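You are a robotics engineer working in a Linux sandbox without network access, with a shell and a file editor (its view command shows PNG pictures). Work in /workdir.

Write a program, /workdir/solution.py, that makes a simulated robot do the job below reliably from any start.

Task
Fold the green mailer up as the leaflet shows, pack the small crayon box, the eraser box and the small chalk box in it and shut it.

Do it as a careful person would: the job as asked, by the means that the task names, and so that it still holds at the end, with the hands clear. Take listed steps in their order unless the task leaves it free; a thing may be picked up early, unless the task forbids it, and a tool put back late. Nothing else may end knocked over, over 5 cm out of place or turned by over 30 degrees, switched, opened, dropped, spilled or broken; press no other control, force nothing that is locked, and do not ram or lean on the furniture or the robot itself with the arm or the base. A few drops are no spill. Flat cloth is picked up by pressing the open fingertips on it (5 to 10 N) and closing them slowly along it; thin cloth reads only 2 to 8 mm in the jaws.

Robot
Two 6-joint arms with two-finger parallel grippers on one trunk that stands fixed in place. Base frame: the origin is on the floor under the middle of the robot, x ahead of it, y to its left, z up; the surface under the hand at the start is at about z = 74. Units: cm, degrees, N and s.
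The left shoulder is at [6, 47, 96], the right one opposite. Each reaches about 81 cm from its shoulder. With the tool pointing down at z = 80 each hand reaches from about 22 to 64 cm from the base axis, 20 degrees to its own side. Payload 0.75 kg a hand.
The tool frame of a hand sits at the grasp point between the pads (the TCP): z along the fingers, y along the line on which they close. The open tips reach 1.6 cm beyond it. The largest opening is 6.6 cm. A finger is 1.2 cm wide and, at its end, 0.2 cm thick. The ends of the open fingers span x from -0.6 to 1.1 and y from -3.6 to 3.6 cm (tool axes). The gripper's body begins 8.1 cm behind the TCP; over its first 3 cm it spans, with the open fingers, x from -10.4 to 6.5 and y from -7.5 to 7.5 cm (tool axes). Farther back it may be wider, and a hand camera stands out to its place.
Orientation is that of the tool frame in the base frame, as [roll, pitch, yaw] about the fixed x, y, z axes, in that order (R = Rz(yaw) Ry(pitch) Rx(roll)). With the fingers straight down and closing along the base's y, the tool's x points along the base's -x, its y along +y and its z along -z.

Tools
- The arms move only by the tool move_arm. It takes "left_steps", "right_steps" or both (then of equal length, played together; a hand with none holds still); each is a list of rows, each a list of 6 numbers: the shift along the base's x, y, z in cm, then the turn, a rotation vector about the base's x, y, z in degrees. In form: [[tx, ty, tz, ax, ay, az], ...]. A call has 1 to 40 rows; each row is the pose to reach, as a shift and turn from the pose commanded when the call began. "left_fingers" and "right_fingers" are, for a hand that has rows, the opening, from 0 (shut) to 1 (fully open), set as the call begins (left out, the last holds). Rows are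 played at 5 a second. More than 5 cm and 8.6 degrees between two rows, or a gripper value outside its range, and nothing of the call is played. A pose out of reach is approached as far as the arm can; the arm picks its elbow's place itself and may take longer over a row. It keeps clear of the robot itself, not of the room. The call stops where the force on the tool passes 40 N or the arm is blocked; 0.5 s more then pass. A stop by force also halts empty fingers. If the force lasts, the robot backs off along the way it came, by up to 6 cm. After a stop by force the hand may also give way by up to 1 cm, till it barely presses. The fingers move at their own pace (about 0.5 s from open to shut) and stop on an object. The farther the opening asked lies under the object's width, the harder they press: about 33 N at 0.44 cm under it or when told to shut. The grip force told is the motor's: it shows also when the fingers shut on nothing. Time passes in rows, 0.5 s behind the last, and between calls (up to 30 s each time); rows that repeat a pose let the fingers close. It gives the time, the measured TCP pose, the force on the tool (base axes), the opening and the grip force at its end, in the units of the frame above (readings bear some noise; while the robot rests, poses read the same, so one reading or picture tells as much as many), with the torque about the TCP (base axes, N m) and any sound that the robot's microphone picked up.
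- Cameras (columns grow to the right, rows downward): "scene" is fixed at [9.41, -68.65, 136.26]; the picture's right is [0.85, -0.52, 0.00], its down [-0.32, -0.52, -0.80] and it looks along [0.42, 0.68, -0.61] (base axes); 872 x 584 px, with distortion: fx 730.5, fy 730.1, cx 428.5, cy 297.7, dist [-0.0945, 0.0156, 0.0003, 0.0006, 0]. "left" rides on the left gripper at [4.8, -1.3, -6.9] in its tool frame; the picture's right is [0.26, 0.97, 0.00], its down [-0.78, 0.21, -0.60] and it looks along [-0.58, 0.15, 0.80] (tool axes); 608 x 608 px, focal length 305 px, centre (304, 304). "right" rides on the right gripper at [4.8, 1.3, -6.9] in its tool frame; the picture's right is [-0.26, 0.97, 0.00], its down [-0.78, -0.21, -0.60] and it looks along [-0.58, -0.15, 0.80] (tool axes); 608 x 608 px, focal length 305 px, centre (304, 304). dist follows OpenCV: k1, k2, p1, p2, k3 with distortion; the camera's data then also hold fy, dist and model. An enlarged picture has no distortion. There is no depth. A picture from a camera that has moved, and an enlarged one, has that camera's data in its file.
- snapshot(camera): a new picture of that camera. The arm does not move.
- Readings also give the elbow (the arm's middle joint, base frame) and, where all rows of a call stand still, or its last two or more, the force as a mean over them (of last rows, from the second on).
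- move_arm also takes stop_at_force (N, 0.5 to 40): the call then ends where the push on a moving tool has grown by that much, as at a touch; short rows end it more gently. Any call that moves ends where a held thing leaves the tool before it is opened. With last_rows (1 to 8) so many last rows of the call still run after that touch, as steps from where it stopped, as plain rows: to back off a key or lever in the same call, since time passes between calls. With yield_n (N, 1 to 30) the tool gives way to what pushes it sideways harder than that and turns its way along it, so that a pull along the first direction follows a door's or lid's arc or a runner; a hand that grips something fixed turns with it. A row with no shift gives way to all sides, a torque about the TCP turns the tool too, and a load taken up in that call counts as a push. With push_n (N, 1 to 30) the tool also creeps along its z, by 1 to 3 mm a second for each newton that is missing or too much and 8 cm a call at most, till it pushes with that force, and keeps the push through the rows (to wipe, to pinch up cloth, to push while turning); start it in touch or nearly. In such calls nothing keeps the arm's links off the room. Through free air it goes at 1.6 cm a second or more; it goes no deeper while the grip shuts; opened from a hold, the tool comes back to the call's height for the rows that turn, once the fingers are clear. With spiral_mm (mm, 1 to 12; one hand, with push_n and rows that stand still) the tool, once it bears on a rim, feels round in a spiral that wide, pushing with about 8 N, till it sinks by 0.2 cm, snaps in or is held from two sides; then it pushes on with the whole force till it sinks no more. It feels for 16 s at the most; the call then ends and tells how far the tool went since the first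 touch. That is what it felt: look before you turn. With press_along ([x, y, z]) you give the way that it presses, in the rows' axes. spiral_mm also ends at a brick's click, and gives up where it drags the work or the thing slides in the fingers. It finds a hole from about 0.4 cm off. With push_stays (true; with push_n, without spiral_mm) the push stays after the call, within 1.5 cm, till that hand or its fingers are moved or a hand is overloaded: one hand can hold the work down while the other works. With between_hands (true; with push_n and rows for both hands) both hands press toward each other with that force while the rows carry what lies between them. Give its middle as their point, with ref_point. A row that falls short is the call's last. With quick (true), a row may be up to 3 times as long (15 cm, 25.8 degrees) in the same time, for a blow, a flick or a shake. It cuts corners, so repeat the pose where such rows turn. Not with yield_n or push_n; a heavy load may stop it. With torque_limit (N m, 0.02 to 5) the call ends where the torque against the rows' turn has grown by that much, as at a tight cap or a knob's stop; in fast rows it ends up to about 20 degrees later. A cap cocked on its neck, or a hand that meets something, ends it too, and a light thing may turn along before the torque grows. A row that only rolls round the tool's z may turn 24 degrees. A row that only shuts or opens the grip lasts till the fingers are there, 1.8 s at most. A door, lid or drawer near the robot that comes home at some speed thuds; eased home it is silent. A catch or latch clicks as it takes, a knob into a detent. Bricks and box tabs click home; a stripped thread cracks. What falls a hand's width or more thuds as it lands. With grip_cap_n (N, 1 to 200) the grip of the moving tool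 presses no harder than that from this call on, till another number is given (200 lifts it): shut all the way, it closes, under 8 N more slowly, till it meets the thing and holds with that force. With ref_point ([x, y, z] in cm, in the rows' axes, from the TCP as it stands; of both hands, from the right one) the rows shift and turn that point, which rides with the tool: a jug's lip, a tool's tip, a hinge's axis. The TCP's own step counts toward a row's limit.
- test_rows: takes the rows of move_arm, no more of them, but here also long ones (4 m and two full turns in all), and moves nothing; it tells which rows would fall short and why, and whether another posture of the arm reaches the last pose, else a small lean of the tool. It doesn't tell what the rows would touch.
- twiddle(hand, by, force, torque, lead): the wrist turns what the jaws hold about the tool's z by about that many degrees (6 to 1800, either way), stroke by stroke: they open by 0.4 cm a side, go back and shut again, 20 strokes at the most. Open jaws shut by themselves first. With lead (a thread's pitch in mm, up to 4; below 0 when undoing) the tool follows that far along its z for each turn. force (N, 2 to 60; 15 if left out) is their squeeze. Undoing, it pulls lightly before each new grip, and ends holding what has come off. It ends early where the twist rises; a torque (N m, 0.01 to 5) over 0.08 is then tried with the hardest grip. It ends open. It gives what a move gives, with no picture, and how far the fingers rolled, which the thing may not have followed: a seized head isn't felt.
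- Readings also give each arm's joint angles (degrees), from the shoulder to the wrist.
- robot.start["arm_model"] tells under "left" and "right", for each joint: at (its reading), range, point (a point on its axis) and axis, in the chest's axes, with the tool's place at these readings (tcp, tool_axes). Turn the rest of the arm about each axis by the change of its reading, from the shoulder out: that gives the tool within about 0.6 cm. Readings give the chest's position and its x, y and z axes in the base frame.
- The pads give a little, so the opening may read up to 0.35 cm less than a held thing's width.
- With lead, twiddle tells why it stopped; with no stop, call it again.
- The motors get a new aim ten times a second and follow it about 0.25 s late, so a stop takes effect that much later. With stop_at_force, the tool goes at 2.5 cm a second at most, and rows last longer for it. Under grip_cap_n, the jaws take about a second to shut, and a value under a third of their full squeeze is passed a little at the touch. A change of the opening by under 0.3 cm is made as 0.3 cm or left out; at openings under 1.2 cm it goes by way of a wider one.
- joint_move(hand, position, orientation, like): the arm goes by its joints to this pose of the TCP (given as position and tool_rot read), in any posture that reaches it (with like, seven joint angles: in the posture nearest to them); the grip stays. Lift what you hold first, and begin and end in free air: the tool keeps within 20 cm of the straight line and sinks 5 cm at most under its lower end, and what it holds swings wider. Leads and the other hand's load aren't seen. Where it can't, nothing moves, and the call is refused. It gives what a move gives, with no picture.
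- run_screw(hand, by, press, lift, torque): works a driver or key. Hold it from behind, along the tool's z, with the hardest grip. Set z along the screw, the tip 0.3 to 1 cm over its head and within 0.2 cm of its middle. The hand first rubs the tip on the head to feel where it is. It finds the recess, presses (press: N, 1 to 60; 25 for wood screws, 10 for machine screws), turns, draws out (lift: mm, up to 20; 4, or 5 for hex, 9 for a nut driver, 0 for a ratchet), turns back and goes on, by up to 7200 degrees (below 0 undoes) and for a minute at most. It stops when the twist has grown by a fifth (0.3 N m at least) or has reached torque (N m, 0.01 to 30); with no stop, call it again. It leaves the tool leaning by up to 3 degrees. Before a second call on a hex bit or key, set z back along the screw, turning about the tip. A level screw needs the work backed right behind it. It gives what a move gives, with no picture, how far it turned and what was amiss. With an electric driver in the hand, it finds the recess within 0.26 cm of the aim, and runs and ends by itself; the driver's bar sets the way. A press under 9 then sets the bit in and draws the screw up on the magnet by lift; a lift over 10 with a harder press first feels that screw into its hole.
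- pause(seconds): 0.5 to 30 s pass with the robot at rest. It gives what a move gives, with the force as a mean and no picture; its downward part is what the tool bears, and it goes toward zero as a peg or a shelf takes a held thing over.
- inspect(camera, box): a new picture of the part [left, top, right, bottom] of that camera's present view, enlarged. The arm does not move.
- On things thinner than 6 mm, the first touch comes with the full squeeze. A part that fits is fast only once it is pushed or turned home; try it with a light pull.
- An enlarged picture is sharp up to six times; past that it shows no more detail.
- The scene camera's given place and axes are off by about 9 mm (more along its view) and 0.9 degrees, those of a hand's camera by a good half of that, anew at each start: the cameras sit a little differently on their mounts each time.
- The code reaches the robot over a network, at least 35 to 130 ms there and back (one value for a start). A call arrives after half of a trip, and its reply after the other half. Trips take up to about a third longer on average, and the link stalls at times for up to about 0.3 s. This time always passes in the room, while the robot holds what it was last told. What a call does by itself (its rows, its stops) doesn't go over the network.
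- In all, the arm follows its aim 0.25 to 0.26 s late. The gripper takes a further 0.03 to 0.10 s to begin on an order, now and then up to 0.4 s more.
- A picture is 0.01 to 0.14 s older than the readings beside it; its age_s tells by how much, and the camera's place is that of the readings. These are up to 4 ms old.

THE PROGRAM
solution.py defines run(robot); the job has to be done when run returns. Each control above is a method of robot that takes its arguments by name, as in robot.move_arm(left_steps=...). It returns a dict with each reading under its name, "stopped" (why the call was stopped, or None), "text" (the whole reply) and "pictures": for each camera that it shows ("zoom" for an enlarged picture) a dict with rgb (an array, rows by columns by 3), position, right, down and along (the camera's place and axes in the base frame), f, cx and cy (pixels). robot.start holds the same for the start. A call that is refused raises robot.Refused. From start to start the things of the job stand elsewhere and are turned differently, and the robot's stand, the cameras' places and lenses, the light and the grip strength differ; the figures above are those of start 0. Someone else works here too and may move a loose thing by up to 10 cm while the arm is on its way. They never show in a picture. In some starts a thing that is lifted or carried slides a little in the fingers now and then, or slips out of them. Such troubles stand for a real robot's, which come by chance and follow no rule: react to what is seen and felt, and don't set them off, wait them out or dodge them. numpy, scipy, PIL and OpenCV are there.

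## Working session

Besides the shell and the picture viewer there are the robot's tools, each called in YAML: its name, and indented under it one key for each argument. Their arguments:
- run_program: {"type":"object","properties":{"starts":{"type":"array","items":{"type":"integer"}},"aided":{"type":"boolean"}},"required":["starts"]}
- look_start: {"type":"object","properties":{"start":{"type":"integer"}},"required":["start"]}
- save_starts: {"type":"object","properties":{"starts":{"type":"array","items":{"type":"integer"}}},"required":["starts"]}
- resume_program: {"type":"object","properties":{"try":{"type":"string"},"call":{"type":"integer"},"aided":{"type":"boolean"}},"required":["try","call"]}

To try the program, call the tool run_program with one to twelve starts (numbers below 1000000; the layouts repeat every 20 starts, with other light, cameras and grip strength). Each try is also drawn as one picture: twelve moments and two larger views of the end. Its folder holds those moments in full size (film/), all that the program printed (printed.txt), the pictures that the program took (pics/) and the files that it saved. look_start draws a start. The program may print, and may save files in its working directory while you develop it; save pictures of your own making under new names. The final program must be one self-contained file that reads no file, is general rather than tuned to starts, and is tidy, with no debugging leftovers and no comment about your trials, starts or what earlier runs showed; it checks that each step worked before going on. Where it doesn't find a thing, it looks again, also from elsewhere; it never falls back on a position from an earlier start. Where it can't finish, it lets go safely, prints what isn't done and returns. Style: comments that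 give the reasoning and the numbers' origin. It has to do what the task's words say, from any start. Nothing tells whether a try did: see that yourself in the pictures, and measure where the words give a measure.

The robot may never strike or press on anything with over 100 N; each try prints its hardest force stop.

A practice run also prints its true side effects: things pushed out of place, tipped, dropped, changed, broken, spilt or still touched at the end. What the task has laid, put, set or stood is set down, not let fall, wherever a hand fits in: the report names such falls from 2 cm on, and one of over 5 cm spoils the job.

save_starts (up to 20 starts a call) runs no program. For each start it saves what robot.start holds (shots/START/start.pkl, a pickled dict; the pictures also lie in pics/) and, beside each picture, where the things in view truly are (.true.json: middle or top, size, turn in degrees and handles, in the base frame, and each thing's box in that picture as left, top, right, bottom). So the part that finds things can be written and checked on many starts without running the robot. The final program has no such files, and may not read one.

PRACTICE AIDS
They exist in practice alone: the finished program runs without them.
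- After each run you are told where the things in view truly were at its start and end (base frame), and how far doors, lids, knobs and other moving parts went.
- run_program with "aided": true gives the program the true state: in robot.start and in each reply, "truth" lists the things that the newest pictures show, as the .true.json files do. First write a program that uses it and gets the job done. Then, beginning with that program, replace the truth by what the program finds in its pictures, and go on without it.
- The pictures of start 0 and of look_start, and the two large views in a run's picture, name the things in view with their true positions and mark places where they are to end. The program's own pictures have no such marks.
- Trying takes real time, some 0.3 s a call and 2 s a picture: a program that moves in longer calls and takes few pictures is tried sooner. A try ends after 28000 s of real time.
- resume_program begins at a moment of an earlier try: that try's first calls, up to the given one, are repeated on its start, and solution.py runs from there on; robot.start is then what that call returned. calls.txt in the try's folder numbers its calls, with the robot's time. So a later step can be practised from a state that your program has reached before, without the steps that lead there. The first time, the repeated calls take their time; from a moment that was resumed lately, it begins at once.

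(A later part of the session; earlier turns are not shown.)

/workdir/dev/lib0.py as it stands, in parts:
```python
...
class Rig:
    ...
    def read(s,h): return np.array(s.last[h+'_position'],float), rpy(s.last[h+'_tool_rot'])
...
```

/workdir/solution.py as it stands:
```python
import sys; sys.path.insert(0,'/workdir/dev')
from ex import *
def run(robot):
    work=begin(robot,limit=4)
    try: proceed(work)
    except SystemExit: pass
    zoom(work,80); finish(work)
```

run_program:
  starts: [56,58,59,65,66,68]
  aided: true

```text
start 56: the program ran to its end; ended at 1003 s after 496 calls; force stops 0; side effects: none; picture: runs/086_start56/film.png
truly, at the start (base frame, cm): green mailer middle [34.5, -13.4, 74.1], turned -51.0 degrees; small crayon box middle [35.4, 15.9, 75.2], turned 131.0 degrees; green mailer inside top [34.9, -13.1, 74.3], turned -51.0 degrees; eraser box middle [42.1, 21.3, 75.2], turned 131.0 degrees; small chalk box middle [48.4, 26.3, 75.2], turned 131.0 degrees; supply tray middle [42.1, 21.3, 74.5], turned 128.0 degrees; green mailer left lid wing middle [40.6, 4.6, 74.1], turned to 0.0 degrees (shut 90.0, open 0.0); green mailer left back ear middle [33.7, 0.3, 74.1], turned to 0.0 degrees (shut 90.0, open 0.0); green mailer left outer wall middle [26.9, -3.8, 74.1], turned to -0.0 degrees (shut 90.0, open 0.0); green mailer left wall top middle [24.9, -1.3, 74.1], turned to -0.0 degrees (shut 90.0, open 0.0); green mailer left front ear middle [21.4, -9.5, 74.1], turned to -0.0 degrees (shut 90.0, open 0.0); green mailer left inner wall middle [22.9, 1.2, 74.1], turned to -0.0 degrees (shut 90.0, open 0.0); green mailer front wall middle [28.3, -18.4, 74.1], turned to 0.0 degrees (shut 90.0, open 0.0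); green mailer back wall middle [40.9, -8.4, 74.1], turned to -0.0 degrees (shut 90.0, open 0.0); green mailer tuck flap middle [52.9, 1.2, 74.1], turned to -0.0 degrees (shut 90.0, open 0.0); green mailer lid middle [47.0, -3.5, 74.1], turned to -0.0 degrees (shut 90.0, open 0.0)
truly, at the end (base frame, cm): green mailer left wall top middle [31.5, -1.7, 79.9], turned to 93.9 degrees (shut 90.0, open 0.0); green mailer right wall top middle [36.6, -19.0, 79.9], turned to 93.8 degrees (shut 90.0, open 0.0); green mailer left outer wall middle [31.5, -1.4, 77.1], turned to 89.5 degrees (shut 90.0, open 0.0); green mailer right outer wall middle [36.7, -19.3, 77.1], turned to 89.5 degrees (shut 90.0, open 0.0); green mailer left inner wall middle [31.7, -2.1, 77.1], turned to 85.4 degrees (shut 90.0, open 0.0); green mailer left lid wing middle [31.9, -2.6, 77.6], turned to 92.2 degrees (shut 90.0, open 0.0); green mailer left front ear middle [28.7, -2.6, 76.9], turned to 89.4 degrees (shut 90.0, open 0.0); green mailer right lid wing middle [36.5, -18.2, 77.6], turned to 89.7 degrees (shut 90.0, open 0.0); green mailer right inner wall middle [36.5, -18.7, 77.1], turned to 85.4 degrees (shut 90.0, open 0.0); green mailer lid middle [34.1, -10.4, 79.7], turned to 91.5 degrees (shut 90.0, open 0.0); supply tray middle [42.1, 21.3, 74.5], turned 128.0 degrees; green mailer back wall middle [39.0, -8.9, 77.1], turned to 91.2 degrees (shut 90.0, open 0.0); green mailer tuck flap middle [29.4, -11.8, 76.9], turned to 88.0 degrees (shut 90.0, open 0.0); green mailer front wall middle [29.1, -11.8, 77.0], turned to 89.3 degrees (shut 90.0, open 0.0); day cup middle [46.0, -57.4, 75.5], turned -90.0 degrees; day cup middle [53.0, -55.3, 75.5], turned -90.0 degrees
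truly, parts that move: green mailer left lid wing turns from 90 (shut) to 0 (open) degrees: 0 at the start, 0 to 158 on the way, 92.2 at the end; green mailer left back ear turns from 90 (shut) to 0 (open) degrees: 0 at the start, -0.8 to 132.6 on the way, 89.5 at the end; green mailer left outer wall turns from 90 (shut) to 0 (open) degrees: -0 at the start, -0 to 90.5 on the way, 89.5 at the end; green mailer left wall top turns from 90 (shut) to 0 (open) degrees: -0 at the start, -0 to 99.5 on the way, 93.9 at the end; green mailer left front ear turns from 90 (shut) to 0 (open) degrees: -0 at the start, -12.7 to 144.9 on the way, 89.4 at the end; green mailer left inner wall turns from 90 (shut) to 0 (open) degrees: -0 at the start, -0 to 110.6 on the way, 85.4 at the end; green mailer front wall turns from 90 (shut) to 0 (open) degrees: 0 at the start, 0 to 142.5 on the way, 89.3 at the end; green mailer back wall turns from 90 (shut) to 0 (open) degrees: -0 at the start, -0.1 to 138.4 on the way, 91.2 at the end

start 58: the program ran to its end; ended at 981 s after 490 calls; force stops 0; side effects: none; picture: runs/086_start58/film.png
truly, at the start (base frame, cm): green mailer middle [36.1, -26.6, 74.1], turned -58.0 degrees; small crayon box middle [44.1, 9.0, 75.2], turned -94.0 degrees; green mailer inside top [36.5, -26.3, 74.3], turned -58.0 degrees; eraser box middle [35.6, 10.0, 75.2], turned -94.0 degrees; small chalk box middle [27.6, 10.9, 75.2], turned -94.0 degrees; supply tray middle [35.6, 10.0, 74.5], turned -97.0 degrees; green mailer left lid wing middle [44.1, -9.3, 74.1], turned to 0.0 degrees (shut 90.0, open 0.0); green mailer left inner wall middle [26.2, -10.8, 74.1], turned to -0.0 degrees (shut 90.0, open 0.0); green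 mailer left back ear middle [36.8, -12.8, 74.1], turned to 0.0 degrees (shut 90.0, open 0.0); green mailer left outer wall middle [29.6, -16.2, 74.1], turned to -0.0 degrees (shut 90.0, open 0.0); green mailer left wall top middle [27.9, -13.5, 74.1], turned to -0.0 degrees (shut 90.0, open 0.0); green mailer left front ear middle [23.5, -21.3, 74.1], turned to -0.0 degrees (shut 90.0, open 0.0); green mailer front wall middle [29.4, -30.8, 74.1], turned to 0.0 degrees (shut 90.0, open 0.0); green mailer back wall middle [43.0, -22.2, 74.1], turned to -0.0 degrees (shut 90.0, open 0.0); green mailer lid middle [49.6, -18.0, 74.1], turned to -0.0 degrees (shut 90.0, open 0.0); green mailer right outer wall middle [42.7, -36.9, 74.1], turned to -0.0 degrees (shut 90.0, open 0.0)
truly, at the end (base frame, cm): green mailer middle [34.0, -10.6, 74.1], turned -74.0 degrees; green mailer left wall top middle [31.5, -1.9, 79.9], turned to 93.8 degrees (shut 90.0, open 0.0); green mailer right wall top middle [36.4, -19.3, 79.9], turned to 93.5 degrees (shut 90.0, open 0.0); supply tray middle [35.6, 10.0, 74.5], turned -97.0 degrees; green mailer right outer wall middle [36.5, -19.6, 77.1], turned to 89.5 degrees (shut 90.0, open 0.0); green mailer left outer wall middle [31.4, -1.6, 77.1], turned to 89.5 degrees (shut 90.0, open 0.0); green mailer right inner wall middle [36.3, -18.9, 77.1], turned to 85.8 degrees (shut 90.0, open 0.0); green mailer left inner wall middle [31.6, -2.3, 77.1], turned to 85.5 degrees (shut 90.0, open 0.0); green mailer left lid wing middle [31.9, -2.8, 77.6], turned to 92.3 degrees (shut 90.0, open 0.0); green mailer right lid wing middle [36.2, -18.3, 77.6], turned to 94.9 degrees (shut 90.0, open 0.0); green mailer lid middle [34.0, -10.6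, 79.7], turned to 91.5 degrees (shut 90.0, open 0.0); green mailer back wall middle [38.9, -9.2, 77.1], turned to 91.2 degrees (shut 90.0, open 0.0); green mailer front wall middle [29.0, -12.0, 77.0], turned to 89.2 degrees (shut 90.0, open 0.0); mailer leaflet middle [76.7, -21.5, 87.3], turned -105.0 degrees; day cup middle [46.0, -67.4, 75.5], turned -90.0 degrees; day cup middle [53.0, -65.3, 75.5], turned -90.0 degrees
truly, parts that move: green mailer left lid wing turns from 90 (shut) to 0 (open) degrees: 0 at the start, -0.8 to 158.1 on the way, 92.3 at the end; green mailer left inner wall turns from 90 (shut) to 0 (open) degrees: -0 at the start, -0 to 110 on the way, 85.5 at the end; green mailer left back ear turns from 90 (shut) to 0 (open) degrees: 0 at the start, -1.1 to 131.6 on the way, 89.4 at the end; green mailer left outer wall turns from 90 (shut) to 0 (open) degrees: -0 at the start, -0 to 90.5 on the way, 89.5 at the end; green mailer left wall top turns from 90 (shut) to 0 (open) degrees: -0 at the start, -0 to 99.4 on the way, 93.8 at the end; green mailer left front ear turns from 90 (shut) to 0 (open) degrees: -0 at the start, -11.6 to 148.9 on the way, 89.4 at the end; green mailer front wall turns from 90 (shut) to 0 (open) degrees: 0 at the start, 0 to 142 on the way, 89.2 at the end; green mailer back wall turns from 90 (shut) to 0 (open) degrees: -0 at the start, -0.1 to 138.2 on the way, 91.2 at the end

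start 59: the program ran to its end; ended at 1090 s after 587 calls; force stops 0; side effects: none; picture: runs/086_start59/film.png
truly, at the start (base frame, cm): green mailer middle [39.3, -16.8, 74.1], turned 45.0 degrees; small crayon box middle [35.0, 14.8, 75.2], turned 126.0 degrees; green mailer inside top [39.0, -16.5, 74.3], turned 45.0 degrees; eraser box middle [42.2, 19.5, 75.2], turned 126.0 degrees; small chalk box middle [48.9, 23.9, 75.2], turned 126.0 degrees; supply tray middle [42.2, 19.5, 74.5], turned 123.0 degrees; green mailer back wall middle [33.6, -11.1, 74.1], turned to -0.0 degrees (shut 90.0, open 0.0); green mailer lid middle [28.0, -5.5, 74.1], turned to -0.0 degrees (shut 90.0, open 0.0); green mailer left back ear middle [25.8, -19.2, 74.1], turned to 0.0 degrees (shut 90.0, open 0.0); green mailer right back ear middle [41.7, -3.3, 74.1], turned to 0.0 degrees (shut 90.0, open 0.0); green mailer left lid wing middle [20.7, -12.8, 74.1], turned to 0.0 degrees (shut 90.0, open 0.0); green mailer right lid wing middle [35.3, 1.8, 74.1], turned to 0.0 degrees (shut 90.0, open 0.0); green mailer left outer wall middle [30.6, -25.5, 74.1], turned to -0.0 degrees (shut 90.0, open 0.0); green mailer right outer wall middle [48.0, -8.2, 74.1], turned to -0.0 degrees (shut 90.0, open 0.0); green mailer tuck flap middle [22.7, -0.2, 74.1], turned to -0.0 degrees (shut 90.0, open 0.0); green mailer front wall middle [45.0, -22.5, 74.1], turned to 0.0 degrees (shut 90.0, open 0.0)
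truly, at the end (base frame, cm): green mailer middle [33.3, -10.7, 74.1], turned -72.0 degrees; green mailer left wall top middle [30.5, -2.1, 79.9], turned to 93.8 degrees (shut 90.0, open 0.0); green mailer right wall top middle [36.0, -19.3, 79.9], turned to 93.4 degrees (shut 90.0, open 0.0); green mailer left outer wall middle [30.4, -1.8, 77.1], turned to 89.5 degrees (shut 90.0, open 0.0); green mailer right outer wall middle [36.1, -19.6, 77.1], turned to 89.5 degrees (shut 90.0, open 0.0); green mailer left inner wall middle [30.6, -2.5, 77.1], turned to 85.4 degrees (shut 90.0, open 0.0); green mailer left lid wing middle [30.9, -3.0, 77.6], turned to 94.3 degrees (shut 90.0, open 0.0); green mailer right inner wall middle [35.9, -18.9, 77.1], turned to 85.9 degrees (shut 90.0, open 0.0); green mailer right lid wing middle [35.8, -18.4, 77.6], turned to 92.8 degrees (shut 90.0, open 0.0); green mailer left front ear middle [27.7, -3.0, 76.9], turned to 89.4 degrees (shut 90.0, open 0.0); supply tray middle [42.2, 19.5, 74.5], turned 123.0 degrees; green mailer lid middle [33.3, -10.7, 79.7], turned to 91.5 degrees (shut 90.0, open 0.0); green mailer back wall middle [38.1, -9.2, 77.1], turned to 91.2 degrees (shut 90.0, open 0.0); green mailer tuck flap middle [28.6, -12.2, 76.9], turned to 88.1 degrees (shut 90.0, open 0.0); green mailer front wall middle [28.3, -12.3, 77.0], turned to 89.3 degrees (shut 90.0, open 0.0); day cup middle [46.0, -57.4, 75.5], turned -90.0 degrees
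truly, parts that move: green mailer back wall turns from 90 (shut) to 0 (open) degrees: -0 at the start, -0.1 to 137.9 on the way, 91.2 at the end; green mailer lid turns from 90 (shut) to 0 (open) degrees: -0 at the start, -1.8 to 91.5 on the way, 91.5 at the end; green mailer left back ear turns from 90 (shut) to 0 (open) degrees: 0 at the start, -1.2 to 133.7 on the way, 89.5 at the end; green mailer right back ear turns from 90 (shut) to 0 (open) degrees: 0 at the start, -21.3 to 136.3 on the way, 89.4 at the end; green mailer left lid wing turns from 90 (shut) to 0 (open) degrees: 0 at the start, 0 to 161.9 on the way, 94.3 at the end; green mailer right lid wing turns from 90 (shut) to 0 (open) degrees: 0 at the start, 0 to 163.3 on the way, 92.8 at the end; green mailer left outer wall turns from 90 (shut) to 0 (open) degrees: -0 at the start, -0 to 90.5 on the way, 89.5 at the end; green mailer right outer wall turns from 90 (shut) to 0 (open) degrees: -0 at the start, -0 to 90.4 on the way, 89.5 at the end
Trouble at 'pack the eraser box': stopped in row 5 (left hand): the held thing left the tool; the commanded pose is now the measured one

start 65: the program ran to its end; ended at 1045 s after 516 calls; force stops 0; side effects: none; picture: runs/086_start65/film.png
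truly, at the start (base frame, cm): green mailer middle [39.0, -13.7, 74.1], turned -60.0 degrees; small crayon box middle [53.8, 33.5, 75.2], turned -33.0 degrees; green mailer inside top [39.3, -13.5, 74.3], turned -60.0 degrees; eraser box middle [48.7, 26.5, 75.2], turned -33.0 degrees; small chalk box middle [44.0, 20.1, 75.2], turned -33.0 degrees; supply tray middle [48.7, 26.5, 74.5], turned -36.0 degrees; green mailer left front ear middle [26.5, -8.0, 74.1], turned to -0.0 degrees (shut 90.0, open 0.0); green mailer left inner wall middle [29.5, 2.4, 74.1], turned to -0.0 degrees (shut 90.0, open 0.0); green mailer left lid wing middle [47.5, 3.3, 74.1], turned to 0.0 degrees (shut 90.0, open 0.0); green mailer left back ear middle [40.1, 0.0, 74.1], turned to 0.0 degrees (shut 90.0, open 0.0); green mailer left outer wall middle [32.8, -3.1, 74.1], turned to -0.0 degrees (shut 90.0, open 0.0); green mailer left wall top middle [31.1, -0.3, 74.1], turned to -0.0 degrees (shut 90.0, open 0.0); green mailer front wall middle [32.1, -17.7, 74.1], turned to 0.0 degrees (shut 90.0, open 0.0); green mailer back wall middle [45.9, -9.6, 74.1], turned to -0.0 degrees (shut 90.0, open 0.0); green mailer right front ear middle [37.8, -27.4, 74.1], turned to -0.0 degrees (shut 90.0, open 0.0); green mailer right outer wall middle [45.2, -24.2, 74.1], turned to -0.0 degrees (shut 90.0, open 0.0)
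truly, at the end (base frame, cm): green mailer middle [34.0, -10.8, 74.1], turned -72.0 degrees; green mailer right wall top middle [36.9, -19.3, 79.9], turned to 93.5 degrees (shut 90.0, open 0.0); green mailer left wall top middle [31.2, -2.2, 79.9], turned to 93.9 degrees (shut 90.0, open 0.0); green mailer right outer wall middle [37.0, -19.7, 77.1], turned to 89.5 degrees (shut 90.0, open 0.0); green mailer right lid wing middle [36.7, -18.5, 77.6], turned to 90.7 degrees (shut 90.0, open 0.0); green mailer right inner wall middle [36.8, -19.0, 77.1], turned to 85.8 degrees (shut 90.0, open 0.0); green mailer left outer wall middle [31.1, -1.9, 77.1], turned to 89.5 degrees (shut 90.0, open 0.0); green mailer left inner wall middle [31.3, -2.6, 77.1], turned to 85.4 degrees (shut 90.0, open 0.0); green mailer left lid wing middle [31.6, -3.0, 77.6], turned to 92.2 degrees (shut 90.0, open 0.0); green mailer lid middle [34.1, -10.8, 79.7], turned to 91.5 degrees (shut 90.0, open 0.0); green mailer back wall middle [38.9, -9.2, 77.1], turned to 91.2 degrees (shut 90.0, open 0.0); green mailer tuck flap middle [29.4, -12.3, 76.9], turned to 88.0 degrees (shut 90.0, open 0.0); green mailer front wall middle [29.1, -12.4, 77.0], turned to 89.3 degrees (shut 90.0, open 0.0); day cup middle [46.0, -52.4, 75.5], turned -90.0 degrees; day cup middle [53.0, -50.3, 75.5], turned -90.0 degrees; supply tray middle [48.7, 26.5, 74.5], turned -36.0 degrees
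truly, parts that move: green mailer left front ear turns from 90 (shut) to 0 (open) degrees: -0 at the start, -13.2 to 146.5 on the way, 89.4 at the end; green mailer left inner wall turns from 90 (shut) to 0 (open) degrees: -0 at the start, -0.1 to 109.9 on the way, 85.4 at the end; green mailer left lid wing turns from 90 (shut) to 0 (open) degrees: 0 at the start, -0.3 to 157.8 on the way, 92.2 at the end; green mailer left back ear turns from 90 (shut) to 0 (open) degrees: 0 at the start, -1.2 to 131.1 on the way, 89.4 at the end; green mailer left outer wall turns from 90 (shut) to 0 (open) degrees: -0 at the start, -0 to 90.5 on the way, 89.5 at the end; green mailer left wall top turns from 90 (shut) to 0 (open) degrees: -0 at the start, -0 to 99.5 on the way, 93.9 at the end; green mailer front wall turns from 90 (shut) to 0 (open) degrees: 0 at the start, 0 to 142.8 on the way, 89.3 at the end; green mailer back wall turns from 90 (shut) to 0 (open) degrees: -0 at the start, -0 to 137.4 on the way, 91.2 at the end
Trouble at 'pack the chalk box': the chalk box is not where it was

start 66: the program ran to its end; ended at 1021 s after 532 calls; force stops 0; side effects: none; picture: runs/086_start66/film.png
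truly, at the start (base frame, cm): green mailer middle [33.3, -18.8, 74.1], turned -76.0 degrees; small crayon box middle [49.4, 14.7, 75.2], turned -75.0 degrees; green mailer inside top [33.7, -18.7, 74.3], turned -76.0 degrees; eraser box middle [41.0, 13.0, 75.2], turned -75.0 degrees; small chalk box middle [33.2, 11.4, 75.2], turned -75.0 degrees; supply tray middle [41.0, 13.0, 74.5], turned -78.0 degrees; green mailer left inner wall middle [28.7, -0.7, 74.1], turned to -0.0 degrees (shut 90.0, open 0.0); green mailer left wall top middle [29.5, -3.7, 74.1], turned to -0.0 degrees (shut 90.0, open 0.0); green mailer left back ear middle [38.2, -5.9, 74.1], turned to 0.0 degrees (shut 90.0, open 0.0); green mailer left outer wall middle [30.3, -6.9, 74.1], turned to -0.0 degrees (shut 90.0, open 0.0); green mailer left lid wing middle [46.3, -4.9, 74.1], turned to 0.0 degrees (shut 90.0, open 0.0); green mailer right outer wall middle [36.3, -30.6, 74.1], turned to -0.0 degrees (shut 90.0, open 0.0); green mailer back wall middle [41.1, -16.8, 74.1], turned to -0.0 degrees (shut 90.0, open 0.0); green mailer right back ear middle [43.7, -27.7, 74.1], turned to 0.0 degrees (shut 90.0, open 0.0); green mailer left front ear middle [22.9, -9.8, 74.1], turned to -0.0 degrees (shut 90.0, open 0.0); green mailer front wall middle [25.5, -20.7, 74.1], turned to 0.0 degrees (shut 90.0, open 0.0)
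truly, at the end (base frame, cm): small chalk box middle [32.7, -4.7, 75.1], turned 18.0 degrees; green mailer right wall top middle [36.4, -18.4, 79.9], turned to 93.6 degrees (shut 90.0, open 0.0); green mailer left wall top middle [30.9, -1.2, 79.9], turned to 93.8 degrees (shut 90.0, open 0.0); green mailer right outer wall middle [36.5, -18.7, 77.1], turned to 89.5 degrees (shut 90.0, open 0.0); green mailer left outer wall middle [30.8, -0.9, 77.1], turned to 89.5 degrees (shut 90.0, open 0.0); green mailer right lid wing middle [36.2, -17.7, 77.6], turned to 88.9 degrees (shut 90.0, open 0.0); green mailer right inner wall middle [36.3, -18.1, 77.1], turned to 85.6 degrees (shut 90.0, open 0.0); green mailer left inner wall middle [31.0, -1.6, 77.1], turned to 85.5 degrees (shut 90.0, open 0.0); green mailer left lid wing middle [31.3, -2.1, 77.6], turned to 94.0 degrees (shut 90.0, open 0.0); supply tray middle [41.0, 13.0, 74.5], turned -78.0 degrees; green mailer lid middle [33.7, -9.8, 79.7], turned to 91.5 degrees (shut 90.0, open 0.0); green mailer back wall middle [38.5, -8.3, 77.1], turned to 91.2 degrees (shut 90.0, open 0.0); green mailer front wall middle [28.7, -11.4, 77.0], turned to 89.2 degrees (shut 90.0, open 0.0); day cup middle [46.0, -62.4, 75.5], turned -90.0 degrees; day cup middle [53.0, -60.3, 75.5], turned -90.0 degrees; mailer leaflet middle [77.3, -17.9, 87.3], turned -97.0 degrees
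truly, parts that move: green mailer left inner wall turns from 90 (shut) to 0 (open) degrees: -0 at the start, -0 to 110.5 on the way, 85.5 at the end; green mailer left wall top turns from 90 (shut) to 0 (open) degrees: -0 at the start, -0 to 99.5 on the way, 93.8 at the end; green mailer left back ear turns from 90 (shut) to 0 (open) degrees: 0 at the start, -1.1 to 134.4 on the way, 89.5 at the end; green mailer left outer wall turns from 90 (shut) to 0 (open) degrees: -0 at the start, -0.1 to 90.5 on the way, 89.5 at the end; green mailer left lid wing turns from 90 (shut) to 0 (open) degrees: 0 at the start, 0 to 161.1 on the way, 94 at the end; green mailer right outer wall turns from 90 (shut) to 0 (open) degrees: -0 at the start, -0 to 90.5 on the way, 89.5 at the end; green mailer back wall turns from 90 (shut) to 0 (open) degrees: -0 at the start, -0 to 138.3 on the way, 91.2 at the end; green mailer right back ear turns from 90 (shut) to 0 (open) degrees: 0 at the start, -21.7 to 136.1 on the way, 89.4 at the end
Trouble at 'pack the crayon box': the crayon box is not where it was

start 68: the program ran to its end; ended at 965 s after 483 calls; force stops 0; side effects: none; picture: runs/086_start68/film.png
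truly, at the start (base frame, cm): green mailer middle [35.6, -13.8, 74.1], turned -86.0 degrees; small crayon box middle [48.5, 30.7, 75.2], turned -60.0 degrees; green mailer inside top [36.0, -13.8, 74.3], turned -86.0 degrees; eraser box middle [40.9, 26.8, 75.2], turned -60.0 degrees; small chalk box middle [33.8, 23.1, 75.2], turned -60.0 degrees; green mailer front wall middle [27.6, -14.4, 74.1], turned to 0.0 degrees (shut 90.0, open 0.0); green mailer left outer wall middle [34.6, -1.6, 74.1], turned to -0.0 degrees (shut 90.0, open 0.0); green mailer left front ear middle [26.8, -3.2, 74.1], turned to -0.0 degrees (shut 90.0, open 0.0); green mailer back wall middle [43.6, -13.2, 74.1], turned to -0.0 degrees (shut 90.0, open 0.0); green mailer left wall top middle [34.4, 1.6, 74.1], turned to -0.0 degrees (shut 90.0, open 0.0); green mailer left back ear middle [42.6, -2.0, 74.1], turned to 0.0 degrees (shut 90.0, open 0.0); green mailer right front ear middle [28.5, -25.6, 74.1], turned to -0.0 degrees (shut 90.0, open 0.0); green mailer right outer wall middle [36.5, -26.0, 74.1], turned to -0.0 degrees (shut 90.0, open 0.0); supply tray middle [40.9, 26.8, 74.5], turned -63.0 degrees; green mailer left inner wall middle [34.1, 4.8, 74.1], turned to -0.0 degrees (shut 90.0, open 0.0); green mailer right back ear middle [44.3, -24.4, 74.1], turned to 0.0 degrees (shut 90.0, open 0.0)
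truly, at the end (base frame, cm): green mailer right wall top middle [36.7, -19.0, 79.9], turned to 93.4 degrees (shut 90.0, open 0.0); green mailer left wall top middle [31.6, -1.7, 79.9], turned to 93.9 degrees (shut 90.0, open 0.0); green mailer right outer wall middle [36.8, -19.3, 77.1], turned to 89.5 degrees (shut 90.0, open 0.0); green mailer left outer wall middle [31.5, -1.4, 77.1], turned to 89.5 degrees (shut 90.0, open 0.0); green mailer right inner wall middle [36.6, -18.7, 77.1], turned to 85.9 degrees (shut 90.0, open 0.0); green mailer right lid wing middle [36.6, -18.2, 77.6], turned to 91.5 degrees (shut 90.0, open 0.0); green mailer left inner wall middle [31.7, -2.1, 77.1], turned to 85.4 degrees (shut 90.0, open 0.0); green mailer left lid wing middle [31.9, -2.6, 77.6], turned to 92.9 degrees (shut 90.0, open 0.0); green mailer left front ear middle [28.7, -2.6, 76.9], turned to 89.4 degrees (shut 90.0, open 0.0); green mailer lid middle [34.2, -10.4, 79.7], turned to 91.5 degrees (shut 90.0, open 0.0); green mailer tuck flap middle [29.5, -11.8, 76.9], turned to 88.1 degrees (shut 90.0, open 0.0); green mailer front wall middle [29.2, -11.9, 77.0], turned to 89.3 degrees (shut 90.0, open 0.0); green mailer back wall middle [39.0, -8.9, 77.1], turned to 91.2 degrees (shut 90.0, open 0.0); supply tray middle [40.9, 26.8, 74.5], turned -63.0 degrees; day cup middle [46.0, -52.4, 75.5], turned -90.0 degrees; day cup middle [53.0, -50.3, 75.5], turned -90.0 degrees
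truly, parts that move: green mailer front wall turns from 90 (shut) to 0 (open) degrees: 0 at the start, 0 to 142.6 on the way, 89.3 at the end; green mailer left outer wall turns from 90 (shut) to 0 (open) degrees: -0 at the start, -0 to 90.5 on the way, 89.5 at the end; green mailer left front ear turns from 90 (shut) to 0 (open) degrees: -0 at the start, -12.8 to 145.7 on the way, 89.4 at the end; green mailer back wall turns from 90 (shut) to 0 (open) degrees: -0 at the start, -0 to 138.1 on the way, 91.2 at the end; green mailer left wall top turns from 90 (shut) to 0 (open) degrees: -0 at the start, -0 to 99.5 on the way, 93.9 at the end; green mailer left back ear turns from 90 (shut) to 0 (open) degrees: 0 at the start, -1.2 to 132 on the way, 89.5 at the end; green mailer right front ear turns from 90 (shut) to 0 (open) degrees: -0 at the start, -12.8 to 152.1 on the way, 89.4 at the end; green mailer right outer wall turns from 90 (shut) to 0 (open) degrees: -0 at the start, -0 to 90.4 on the way, 89.5 at the end
```

```bash
cd /workdir; for s in 56 58 59 65 66 68; do echo "== $s"; dev/lg 150 086 $s | grep -E 'raise_flap:(5[0-9]|6[0-9]) ' | grep -E 'LOOK|outer|top' | sed -E 's/mailer\([^)]*\)//; s/ +/ /g' | head -12; dev/lg 120 086 $s | grep -B4 '\] press ' ; done
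```

```text
== 56
[250] LOOK raise_flap:54 2 435 0.83 moved [0.3 0] 0 off [-0.09 -0.25] -0.5 {}
[251] raise_flap:57 l e[0.3 0.2 0.5] F[5 4 -1] w0.19 | r e[0.1 0.2 0] F[0 -2 2] w6.56 outerL=9 
[253] raise_flap:64 l e[0.3 0.4 1] F[-4 -3 6] w0.19 | r e[0 0 -0.2] F[1 3 -4] w6.56 outerR=15 topR=8 innerR=7 
[254] raise_flap:65 r e[-0.1 0.3 0.3] F[1 1 4] w6.53 earFR=90 earBR=90 outerR=90 topR=85 innerR=10
[255] raise_flap:66 r e[-0.1 0.4 0.3] F[0 1 5] w6.51 topR=93
[256] raise_flap:67 outerL=1 outerR=50 topR=52 innerR=2
[289] LOOK raise_flap:54 2 376 0.83 moved [-0.1 0.1] 0 off [-0.19 -0.34] -0.1 {'topR': (85, 94), 'innerR': (93, 85)}
[292] raise_flap:64 r e[0.1 0.2 0.4] F[3 0 4] w0.22 | l e[-0.2 0 -0.4] F[-2 -1 -4] w6.59 outerL=14 topL=9 innerL=8 
[293] raise_flap:65 l e[-0.1 0.2 0.2] F[-7 -3 5] w6.56 lid=4 earFL=90 earBL=90 outerL=90 topL=87
[294] raise_flap:66 l e[0.1 0.2 0.3] F[-6 -3 4] w6.56 topL=93
[295] raise_flap:67 topL=53 innerL=2
[485] swing_lid_down:121 r e[-0.2 0.1 0.8] F[1 -5 5] w4.29 lid=60 tuck=114
[486] swing_lid_down:126 r e[-0.2 0 0.5] F[2 -5 3] w4.83 lid=83 tuck=96 mailer(34.1,-10.4,74.1,-74,0)
[487] swing_lid_down:131 r e[-0.2 0 0.4] F[-1 0 4] w4.86 lid=91 tuck=88
[488] swing_lid_down:131 r e[-0.2 0.1 0.7] F[-1 -1 8] w4.83 
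[488] press -0.31
== 58
[235] LOOK raise_flap:54 2 416 0.89 moved [0.3 -0.2] 1 off [-0.51 0.17] 0.5 {}
[236] raise_flap:57 l e[0.1 0 0.2] F[4 4 -2] w0.19 | r e[0.1 0.2 0] F[-1 -1 3] w6.57 outerL=9 
[238] raise_flap:64 l e[0.2 0.3 0.7] F[-6 -5 6] w0.19 | r e[0 0 -0.3] F[0 1 -4] w6.6 outerR=15 topR=8 innerR=7 
[239] raise_flap:65 r e[0 0.4 0.3] F[1 0 6] w6.54 earFR=90 earBR=90 outerR=90 topR=84 innerR=11
[240] raise_flap:66 r e[-0.1 0.4 0.2] F[1 1 6] w6.54 topR=92 innerR=14
[241] raise_flap:67 outerL=1 outerR=50 topR=52 innerR=4
[278] LOOK raise_flap:54 2 327 0.92 moved [-0.3 0.3] 0 off [-0.41 0.39] 0.5 {'topR': (85, 94), 'innerR': (93, 85)}
[281] raise_flap:64 r e[-0.1 0.4 0.4] F[3 1 4] w0.19 | l e[0.1 -0.1 -0.2] F[1 0 -4] w6.6 outerL=14 topL=9 innerL=8 
[282] raise_flap:65 l e[0.1 0.2 0.7] F[-6 -4 4] w6.57 earFL=90 earBL=90 outerL=90 topL=77
[283] raise_flap:66 l e[0.1 0.2 0.5] F[0 1 4] w6.57 topL=96
[284] raise_flap:67 topL=54 innerL=2
[479] swing_lid_down:121 r e[-0.1 -0.1 0.5] F[5 -6 6] w4.37 lid=65 tuck=106
[480] swing_lid_down:126 r e[-0.1 0.1 0.3] F[3 -4 3] w4.74 lid=85 tuck=94
[481] swing_lid_down:131 r e[-0.1 0.1 0.4] F[-1 -1 7] w4.74 lid=92 tuck=88
[482] swing_lid_down:131 r e[-0.1 0.1 0.7] F[2 -3 10] w4.68 
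[482] press -0.34
== 59
[307] LOOK raise_flap:54 2 481 0.89 moved [0.2 -0.5] 1 off [0.24 -0.02] -0.7 {}
[308] raise_flap:57 l e[0.2 0 0.5] F[4 3 -2] w0.18 | r e[0 0.2 0] F[-1 -1 2] w6.6 back=87 outerL=9 
[310] raise_flap:64 l e[0.2 0.2 1] F[-5 -4 6] w0.18 | r e[0 0 -0.2] F[1 2 -4] w6.6 outerR=16 topR=8 innerR=7 
[311] raise_flap:65 r e[-0.2 0.2 0.2] F[1 0 5] w6.58 earFR=90 earBR=90 outerR=90 topR=87 innerR=10
[312] raise_flap:66 r e[-0.1 0.2 0.2] F[-1 2 4] w6.55 topR=94
[313] raise_flap:67 outerL=1 outerR=49 topR=53 innerR=2
[346] LOOK raise_flap:54 2 355 0.81 moved [-0.1 0.4] -1 off [0.18 0] -0.6 {'topR': (86, 94), 'innerR': (93, 85)}
[349] raise_flap:64 r e[0.1 0.4 0.4] F[2 -2 4] w0.18 | l e[0 -0.1 -0.3] F[0 0 -4] w6.6 lid=4 outerL=14 topL=8 innerL=7 
[350] raise_flap:65 l e[0.2 0.3 0.5] F[-6 -3 5] w6.55 earFL=90 earBL=90 outerL=90 topL=82 innerL=10
[351] raise_flap:66 l e[0.1 0.3 0.4] F[1 1 3] w6.55 topL=98
[352] raise_flap:67 topL=55 innerL=2
[576] swing_lid_down:121 r e[-0.2 0.2 0.6] F[3 -5 6] w4.37 lid=59
[577] swing_lid_down:126 r e[-0.2 0 0.3] F[1 -4 2] w4.76 lid=86 tuck=93
[578] swing_lid_down:131 r e[-0.2 0 0.5] F[0 -2 8] w4.74 lid=92 tuck=88
[579] swing_lid_down:131 r e[-0.2 0 0.8] F[0 -3 11] w4.69 
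[579] press -0.23
== 65
[245] LOOK raise_flap:54 2 399 0.88 moved [0.1 -0.4] 0 off [-0.8 -0.36] -0.0 {}
[246] raise_flap:57 l e[0.2 -0.1 0.2] F[5 3 -2] w0.19 | r e[-0.1 0.1 0.1] F[1 1 2] w6.61 outerL=8 
[248] raise_flap:64 l e[0.3 0.1 0.6] F[-6 -4 4] w0.19 | r e[0 0 -0.1] F[0 2 -5] w6.61 outerR=17 topR=8 innerR=7 
[249] raise_flap:65 r e[-0.2 0.1 0.2] F[1 0 4] w6.57 earFR=90 earBR=90 outerR=90 topR=85 innerR=10
[250] raise_flap:66 r e[-0.3 0.1 0.2] F[-1 0 5] w6.54 topR=92
[251] raise_flap:67 outerL=1 earFR=83 outerR=50 topR=52 innerR=2
[284] LOOK raise_flap:54 2 413 0.90 moved [0 0.3] 1 off [-0.69 -0.22] 0.6 {'topR': (85, 94), 'innerR': (93, 85)}
[287] raise_flap:64 r e[0.1 0.3 0.5] F[2 -1 4] w0.19 | l e[-0.1 0.1 -0.3] F[0 0 -4] w6.61 outerL=14 topL=11 innerL=9 
[288] raise_flap:65 l e[0.2 0.3 0.8] F[-5 -3 5] w6.57 lid=4 earFL=90 earBL=90 outerL=90 topL=73
[289] raise_flap:66 l e[0.1 0.3 0.5] F[1 1 4] w6.57 topL=93
[290] raise_flap:67 topL=52 innerL=2
[505] swing_lid_down:121 r e[-0.1 0.1 0.6] F[2 -5 5] w4.37 lid=62 tuck=115
[506] swing_lid_down:126 r e[-0.2 0.1 0.4] F[2 -4 3] w4.86 lid=84 tuck=95
[507] swing_lid_down:131 r e[-0.1 0.1 0.4] F[-2 0 6] w4.86 lid=92 tuck=88
[508] swing_lid_down:131 r e[-0.1 0.1 0.7] F[-1 0 9] w4.83 
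[508] press -0.31
== 66
[253] LOOK raise_flap:54 2 402 0.85 moved [0 -0.1] 0 off [-0.35 -0.37] -0.8 {}
[254] raise_flap:57 l e[0.1 0 0.3] F[4 4 -2] w0.18 | r e[0.1 0.3 0] F[0 -2 2] w6.6 outerL=9 
[256] raise_flap:64 l e[0.1 0.2 0.8] F[-5 -4 5] w0.18 | r e[0 -0.1 -0.1] F[1 1 -5] w6.6 outerR=17 topR=8 innerR=7 
[257] raise_flap:65 r e[0 0.3 0.1] F[2 0 4] w6.56 earFR=90 earBR=90 outerR=90 topR=89 innerR=10
[258] raise_flap:66 r e[0 0.2 0.1] F[1 1 4] w6.56 topR=92
[259] raise_flap:67 outerL=1 outerR=50 topR=52 innerR=2
[293] LOOK raise_flap:54 2 315 0.85 moved [-0.1 0] 0 off [0.01 -0.35] -0.0 {'topR': (85, 94), 'innerR': (93, 85)}
[296] raise_flap:64 r e[0 0 0.2] F[1 0 -2] w0.18 | l e[0.1 -0.2 -0.2] F[1 1 -4] w6.6 outerL=15 topL=10 innerL=9 
[297] raise_flap:65 l e[0.2 0.2 0.5] F[-7 -3 5] w6.58 earFL=90 outerL=90 topL=79
[298] raise_flap:66 l e[0.2 0.2 0.6] F[-1 0 4] w6.56 earBL=89 topL=93
[299] raise_flap:67 topL=52 innerL=2
[521] swing_lid_down:121 r e[-0.3 0 0.2] F[4 -4 5] w4.36 lid=67 tuck=105
[522] swing_lid_down:126 r e[-0.3 0.1 0.2] F[3 -5 4] w4.72 lid=86 tuck=93
[523] swing_lid_down:131 r e[-0.3 0.2 0.4] F[-1 1 8] w4.7 lid=91 tuck=88
[524] swing_lid_down:131 r e[-0.3 0.2 0.6] F[0 0 13] w4.66 
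[524] press -0.36
== 68
[232] LOOK raise_flap:54 2 430 0.80 moved [0.1 0] 0 off [0 -0.15] -0.1 {}
[233] raise_flap:57 l e[0.1 0.2 0.4] F[5 4 -1] w0.19 | r e[0 0.2 0] F[-1 -3 2] w6.59 outerL=9 
[235] raise_flap:64 l e[0.2 0.3 0.9] F[-4 -3 5] w0.19 | r e[-0.1 -0.1 -0.2] F[1 3 -5] w6.59 outerR=16 topR=8 innerR=7 
[236] raise_flap:65 r e[-0.1 0.2 0.1] F[2 -1 5] w6.57 earBR=90 outerR=90 topR=90 innerR=10
[238] raise_flap:67 outerL=1 outerR=50 topR=52 innerR=2
[274] LOOK raise_flap:54 2 405 0.81 moved [-0.1 0.1] 0 off [-0.1 -0.1] -0.1 {'topR': (85, 94), 'innerR': (93, 85)}
[277] raise_flap:64 r e[0.1 0.2 0.4] F[3 -1 3] w0.19 | l e[-0.1 0 -0.2] F[-1 0 -4] w6.59 outerL=14 topL=9 innerL=8 
[278] raise_flap:65 l e[0 0.4 0.6] F[-7 -3 3] w6.57 lid=4 earFL=90 earBL=90 outerL=90 topL=79
[279] raise_flap:66 l e[0.2 0.4 0.7] F[0 1 4] w6.55 topL=87
[280] raise_flap:67 topL=49 innerL=2
[472] swing_lid_down:121 r e[-0.2 0.1 0.5] F[2 -5 5] w4.37 lid=63 tuck=111
[473] swing_lid_down:126 r e[-0.2 0.1 0.4] F[1 -4 4] w4.77 lid=85 tuck=95
[474] swing_lid_down:131 r e[-0.2 0.1 0.4] F[-1 0 7] w4.75 lid=92 tuck=88
[475] swing_lid_down:131 r e[-0.2 0.2 0.7] F[0 -1 11] w4.7 
[475] press -0.31
```

```bash
cd /workdir && python3 dev/build.py && cp solution.py old/solution_087.py && rm -rf old/src_087 && cp -r src old/src_087 && wc -l solution.py && python3 -c "import ast;ast.parse(open('solution.py').read())" && head -60 solution.py
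```

```text
unused ['run']
undefined []
twice set()
1979 lines; long: []
1978 solution.py
"""Folds a roll-end mailer as its leaflet shows, packs three small boxes in it and shuts it.

The mailer is modelled as rigid panels on creases, and that model is fitted to the green outline in the
cameras' pictures before and after each fold. The flat blank also serves as a gauge for the arms' and the
cameras' errors. Creases spring back, so each one is folded beyond its angle and held till it has set.
"""
import re
from collections import namedtuple
from contextlib import suppress
from copy import copy
from itertools import product

import cv2
import numpy as np
from scipy.ndimage import binary_opening, map_coordinates
from scipy.optimize import least_squares, minimize

# ----------------------------------------------------------------------------------------------
# Poses (cm, degrees) and the arms' kinematics
# ----------------------------------------------------------------------------------------------

TABLE = 74.0
SIDE = {"left": 1, "right": -1}
OTHER = {"left": "right", "right": "left"}
FULL_OPENING = 6.6


def vec(*x):
    return np.array(x, float)


def unit(v):
    v = np.asarray(v, float)
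    return v / (np.linalg.norm(v) + 1e-12)


def rot(v):
    return cv2.Rodrigues(np.radians(np.asarray(v, float)))[0]


def rotvec(R):
    """Rotation vector in degrees (OpenCV's own rounds small turns to nothing)."""
    v = vec(R[2, 1] - R[1, 2], R[0, 2] - R[2, 0], R[1, 0] - R[0, 1]) / 2
    s, c = np.linalg.norm(v), (np.trace(R) - 1) / 2
    if c < -0.99:
        return np.degrees(cv2.Rodrigues(R)[0].ravel())
    return np.degrees(v * (np.arctan2(s, c) / s if s > 1e-9 else 1.0))


def rx(a):
    return rot([a, 0, 0])


def ry(a):
    return rot([0, a, 0])


def rz(a):
    return rot([0, 0, a])
```

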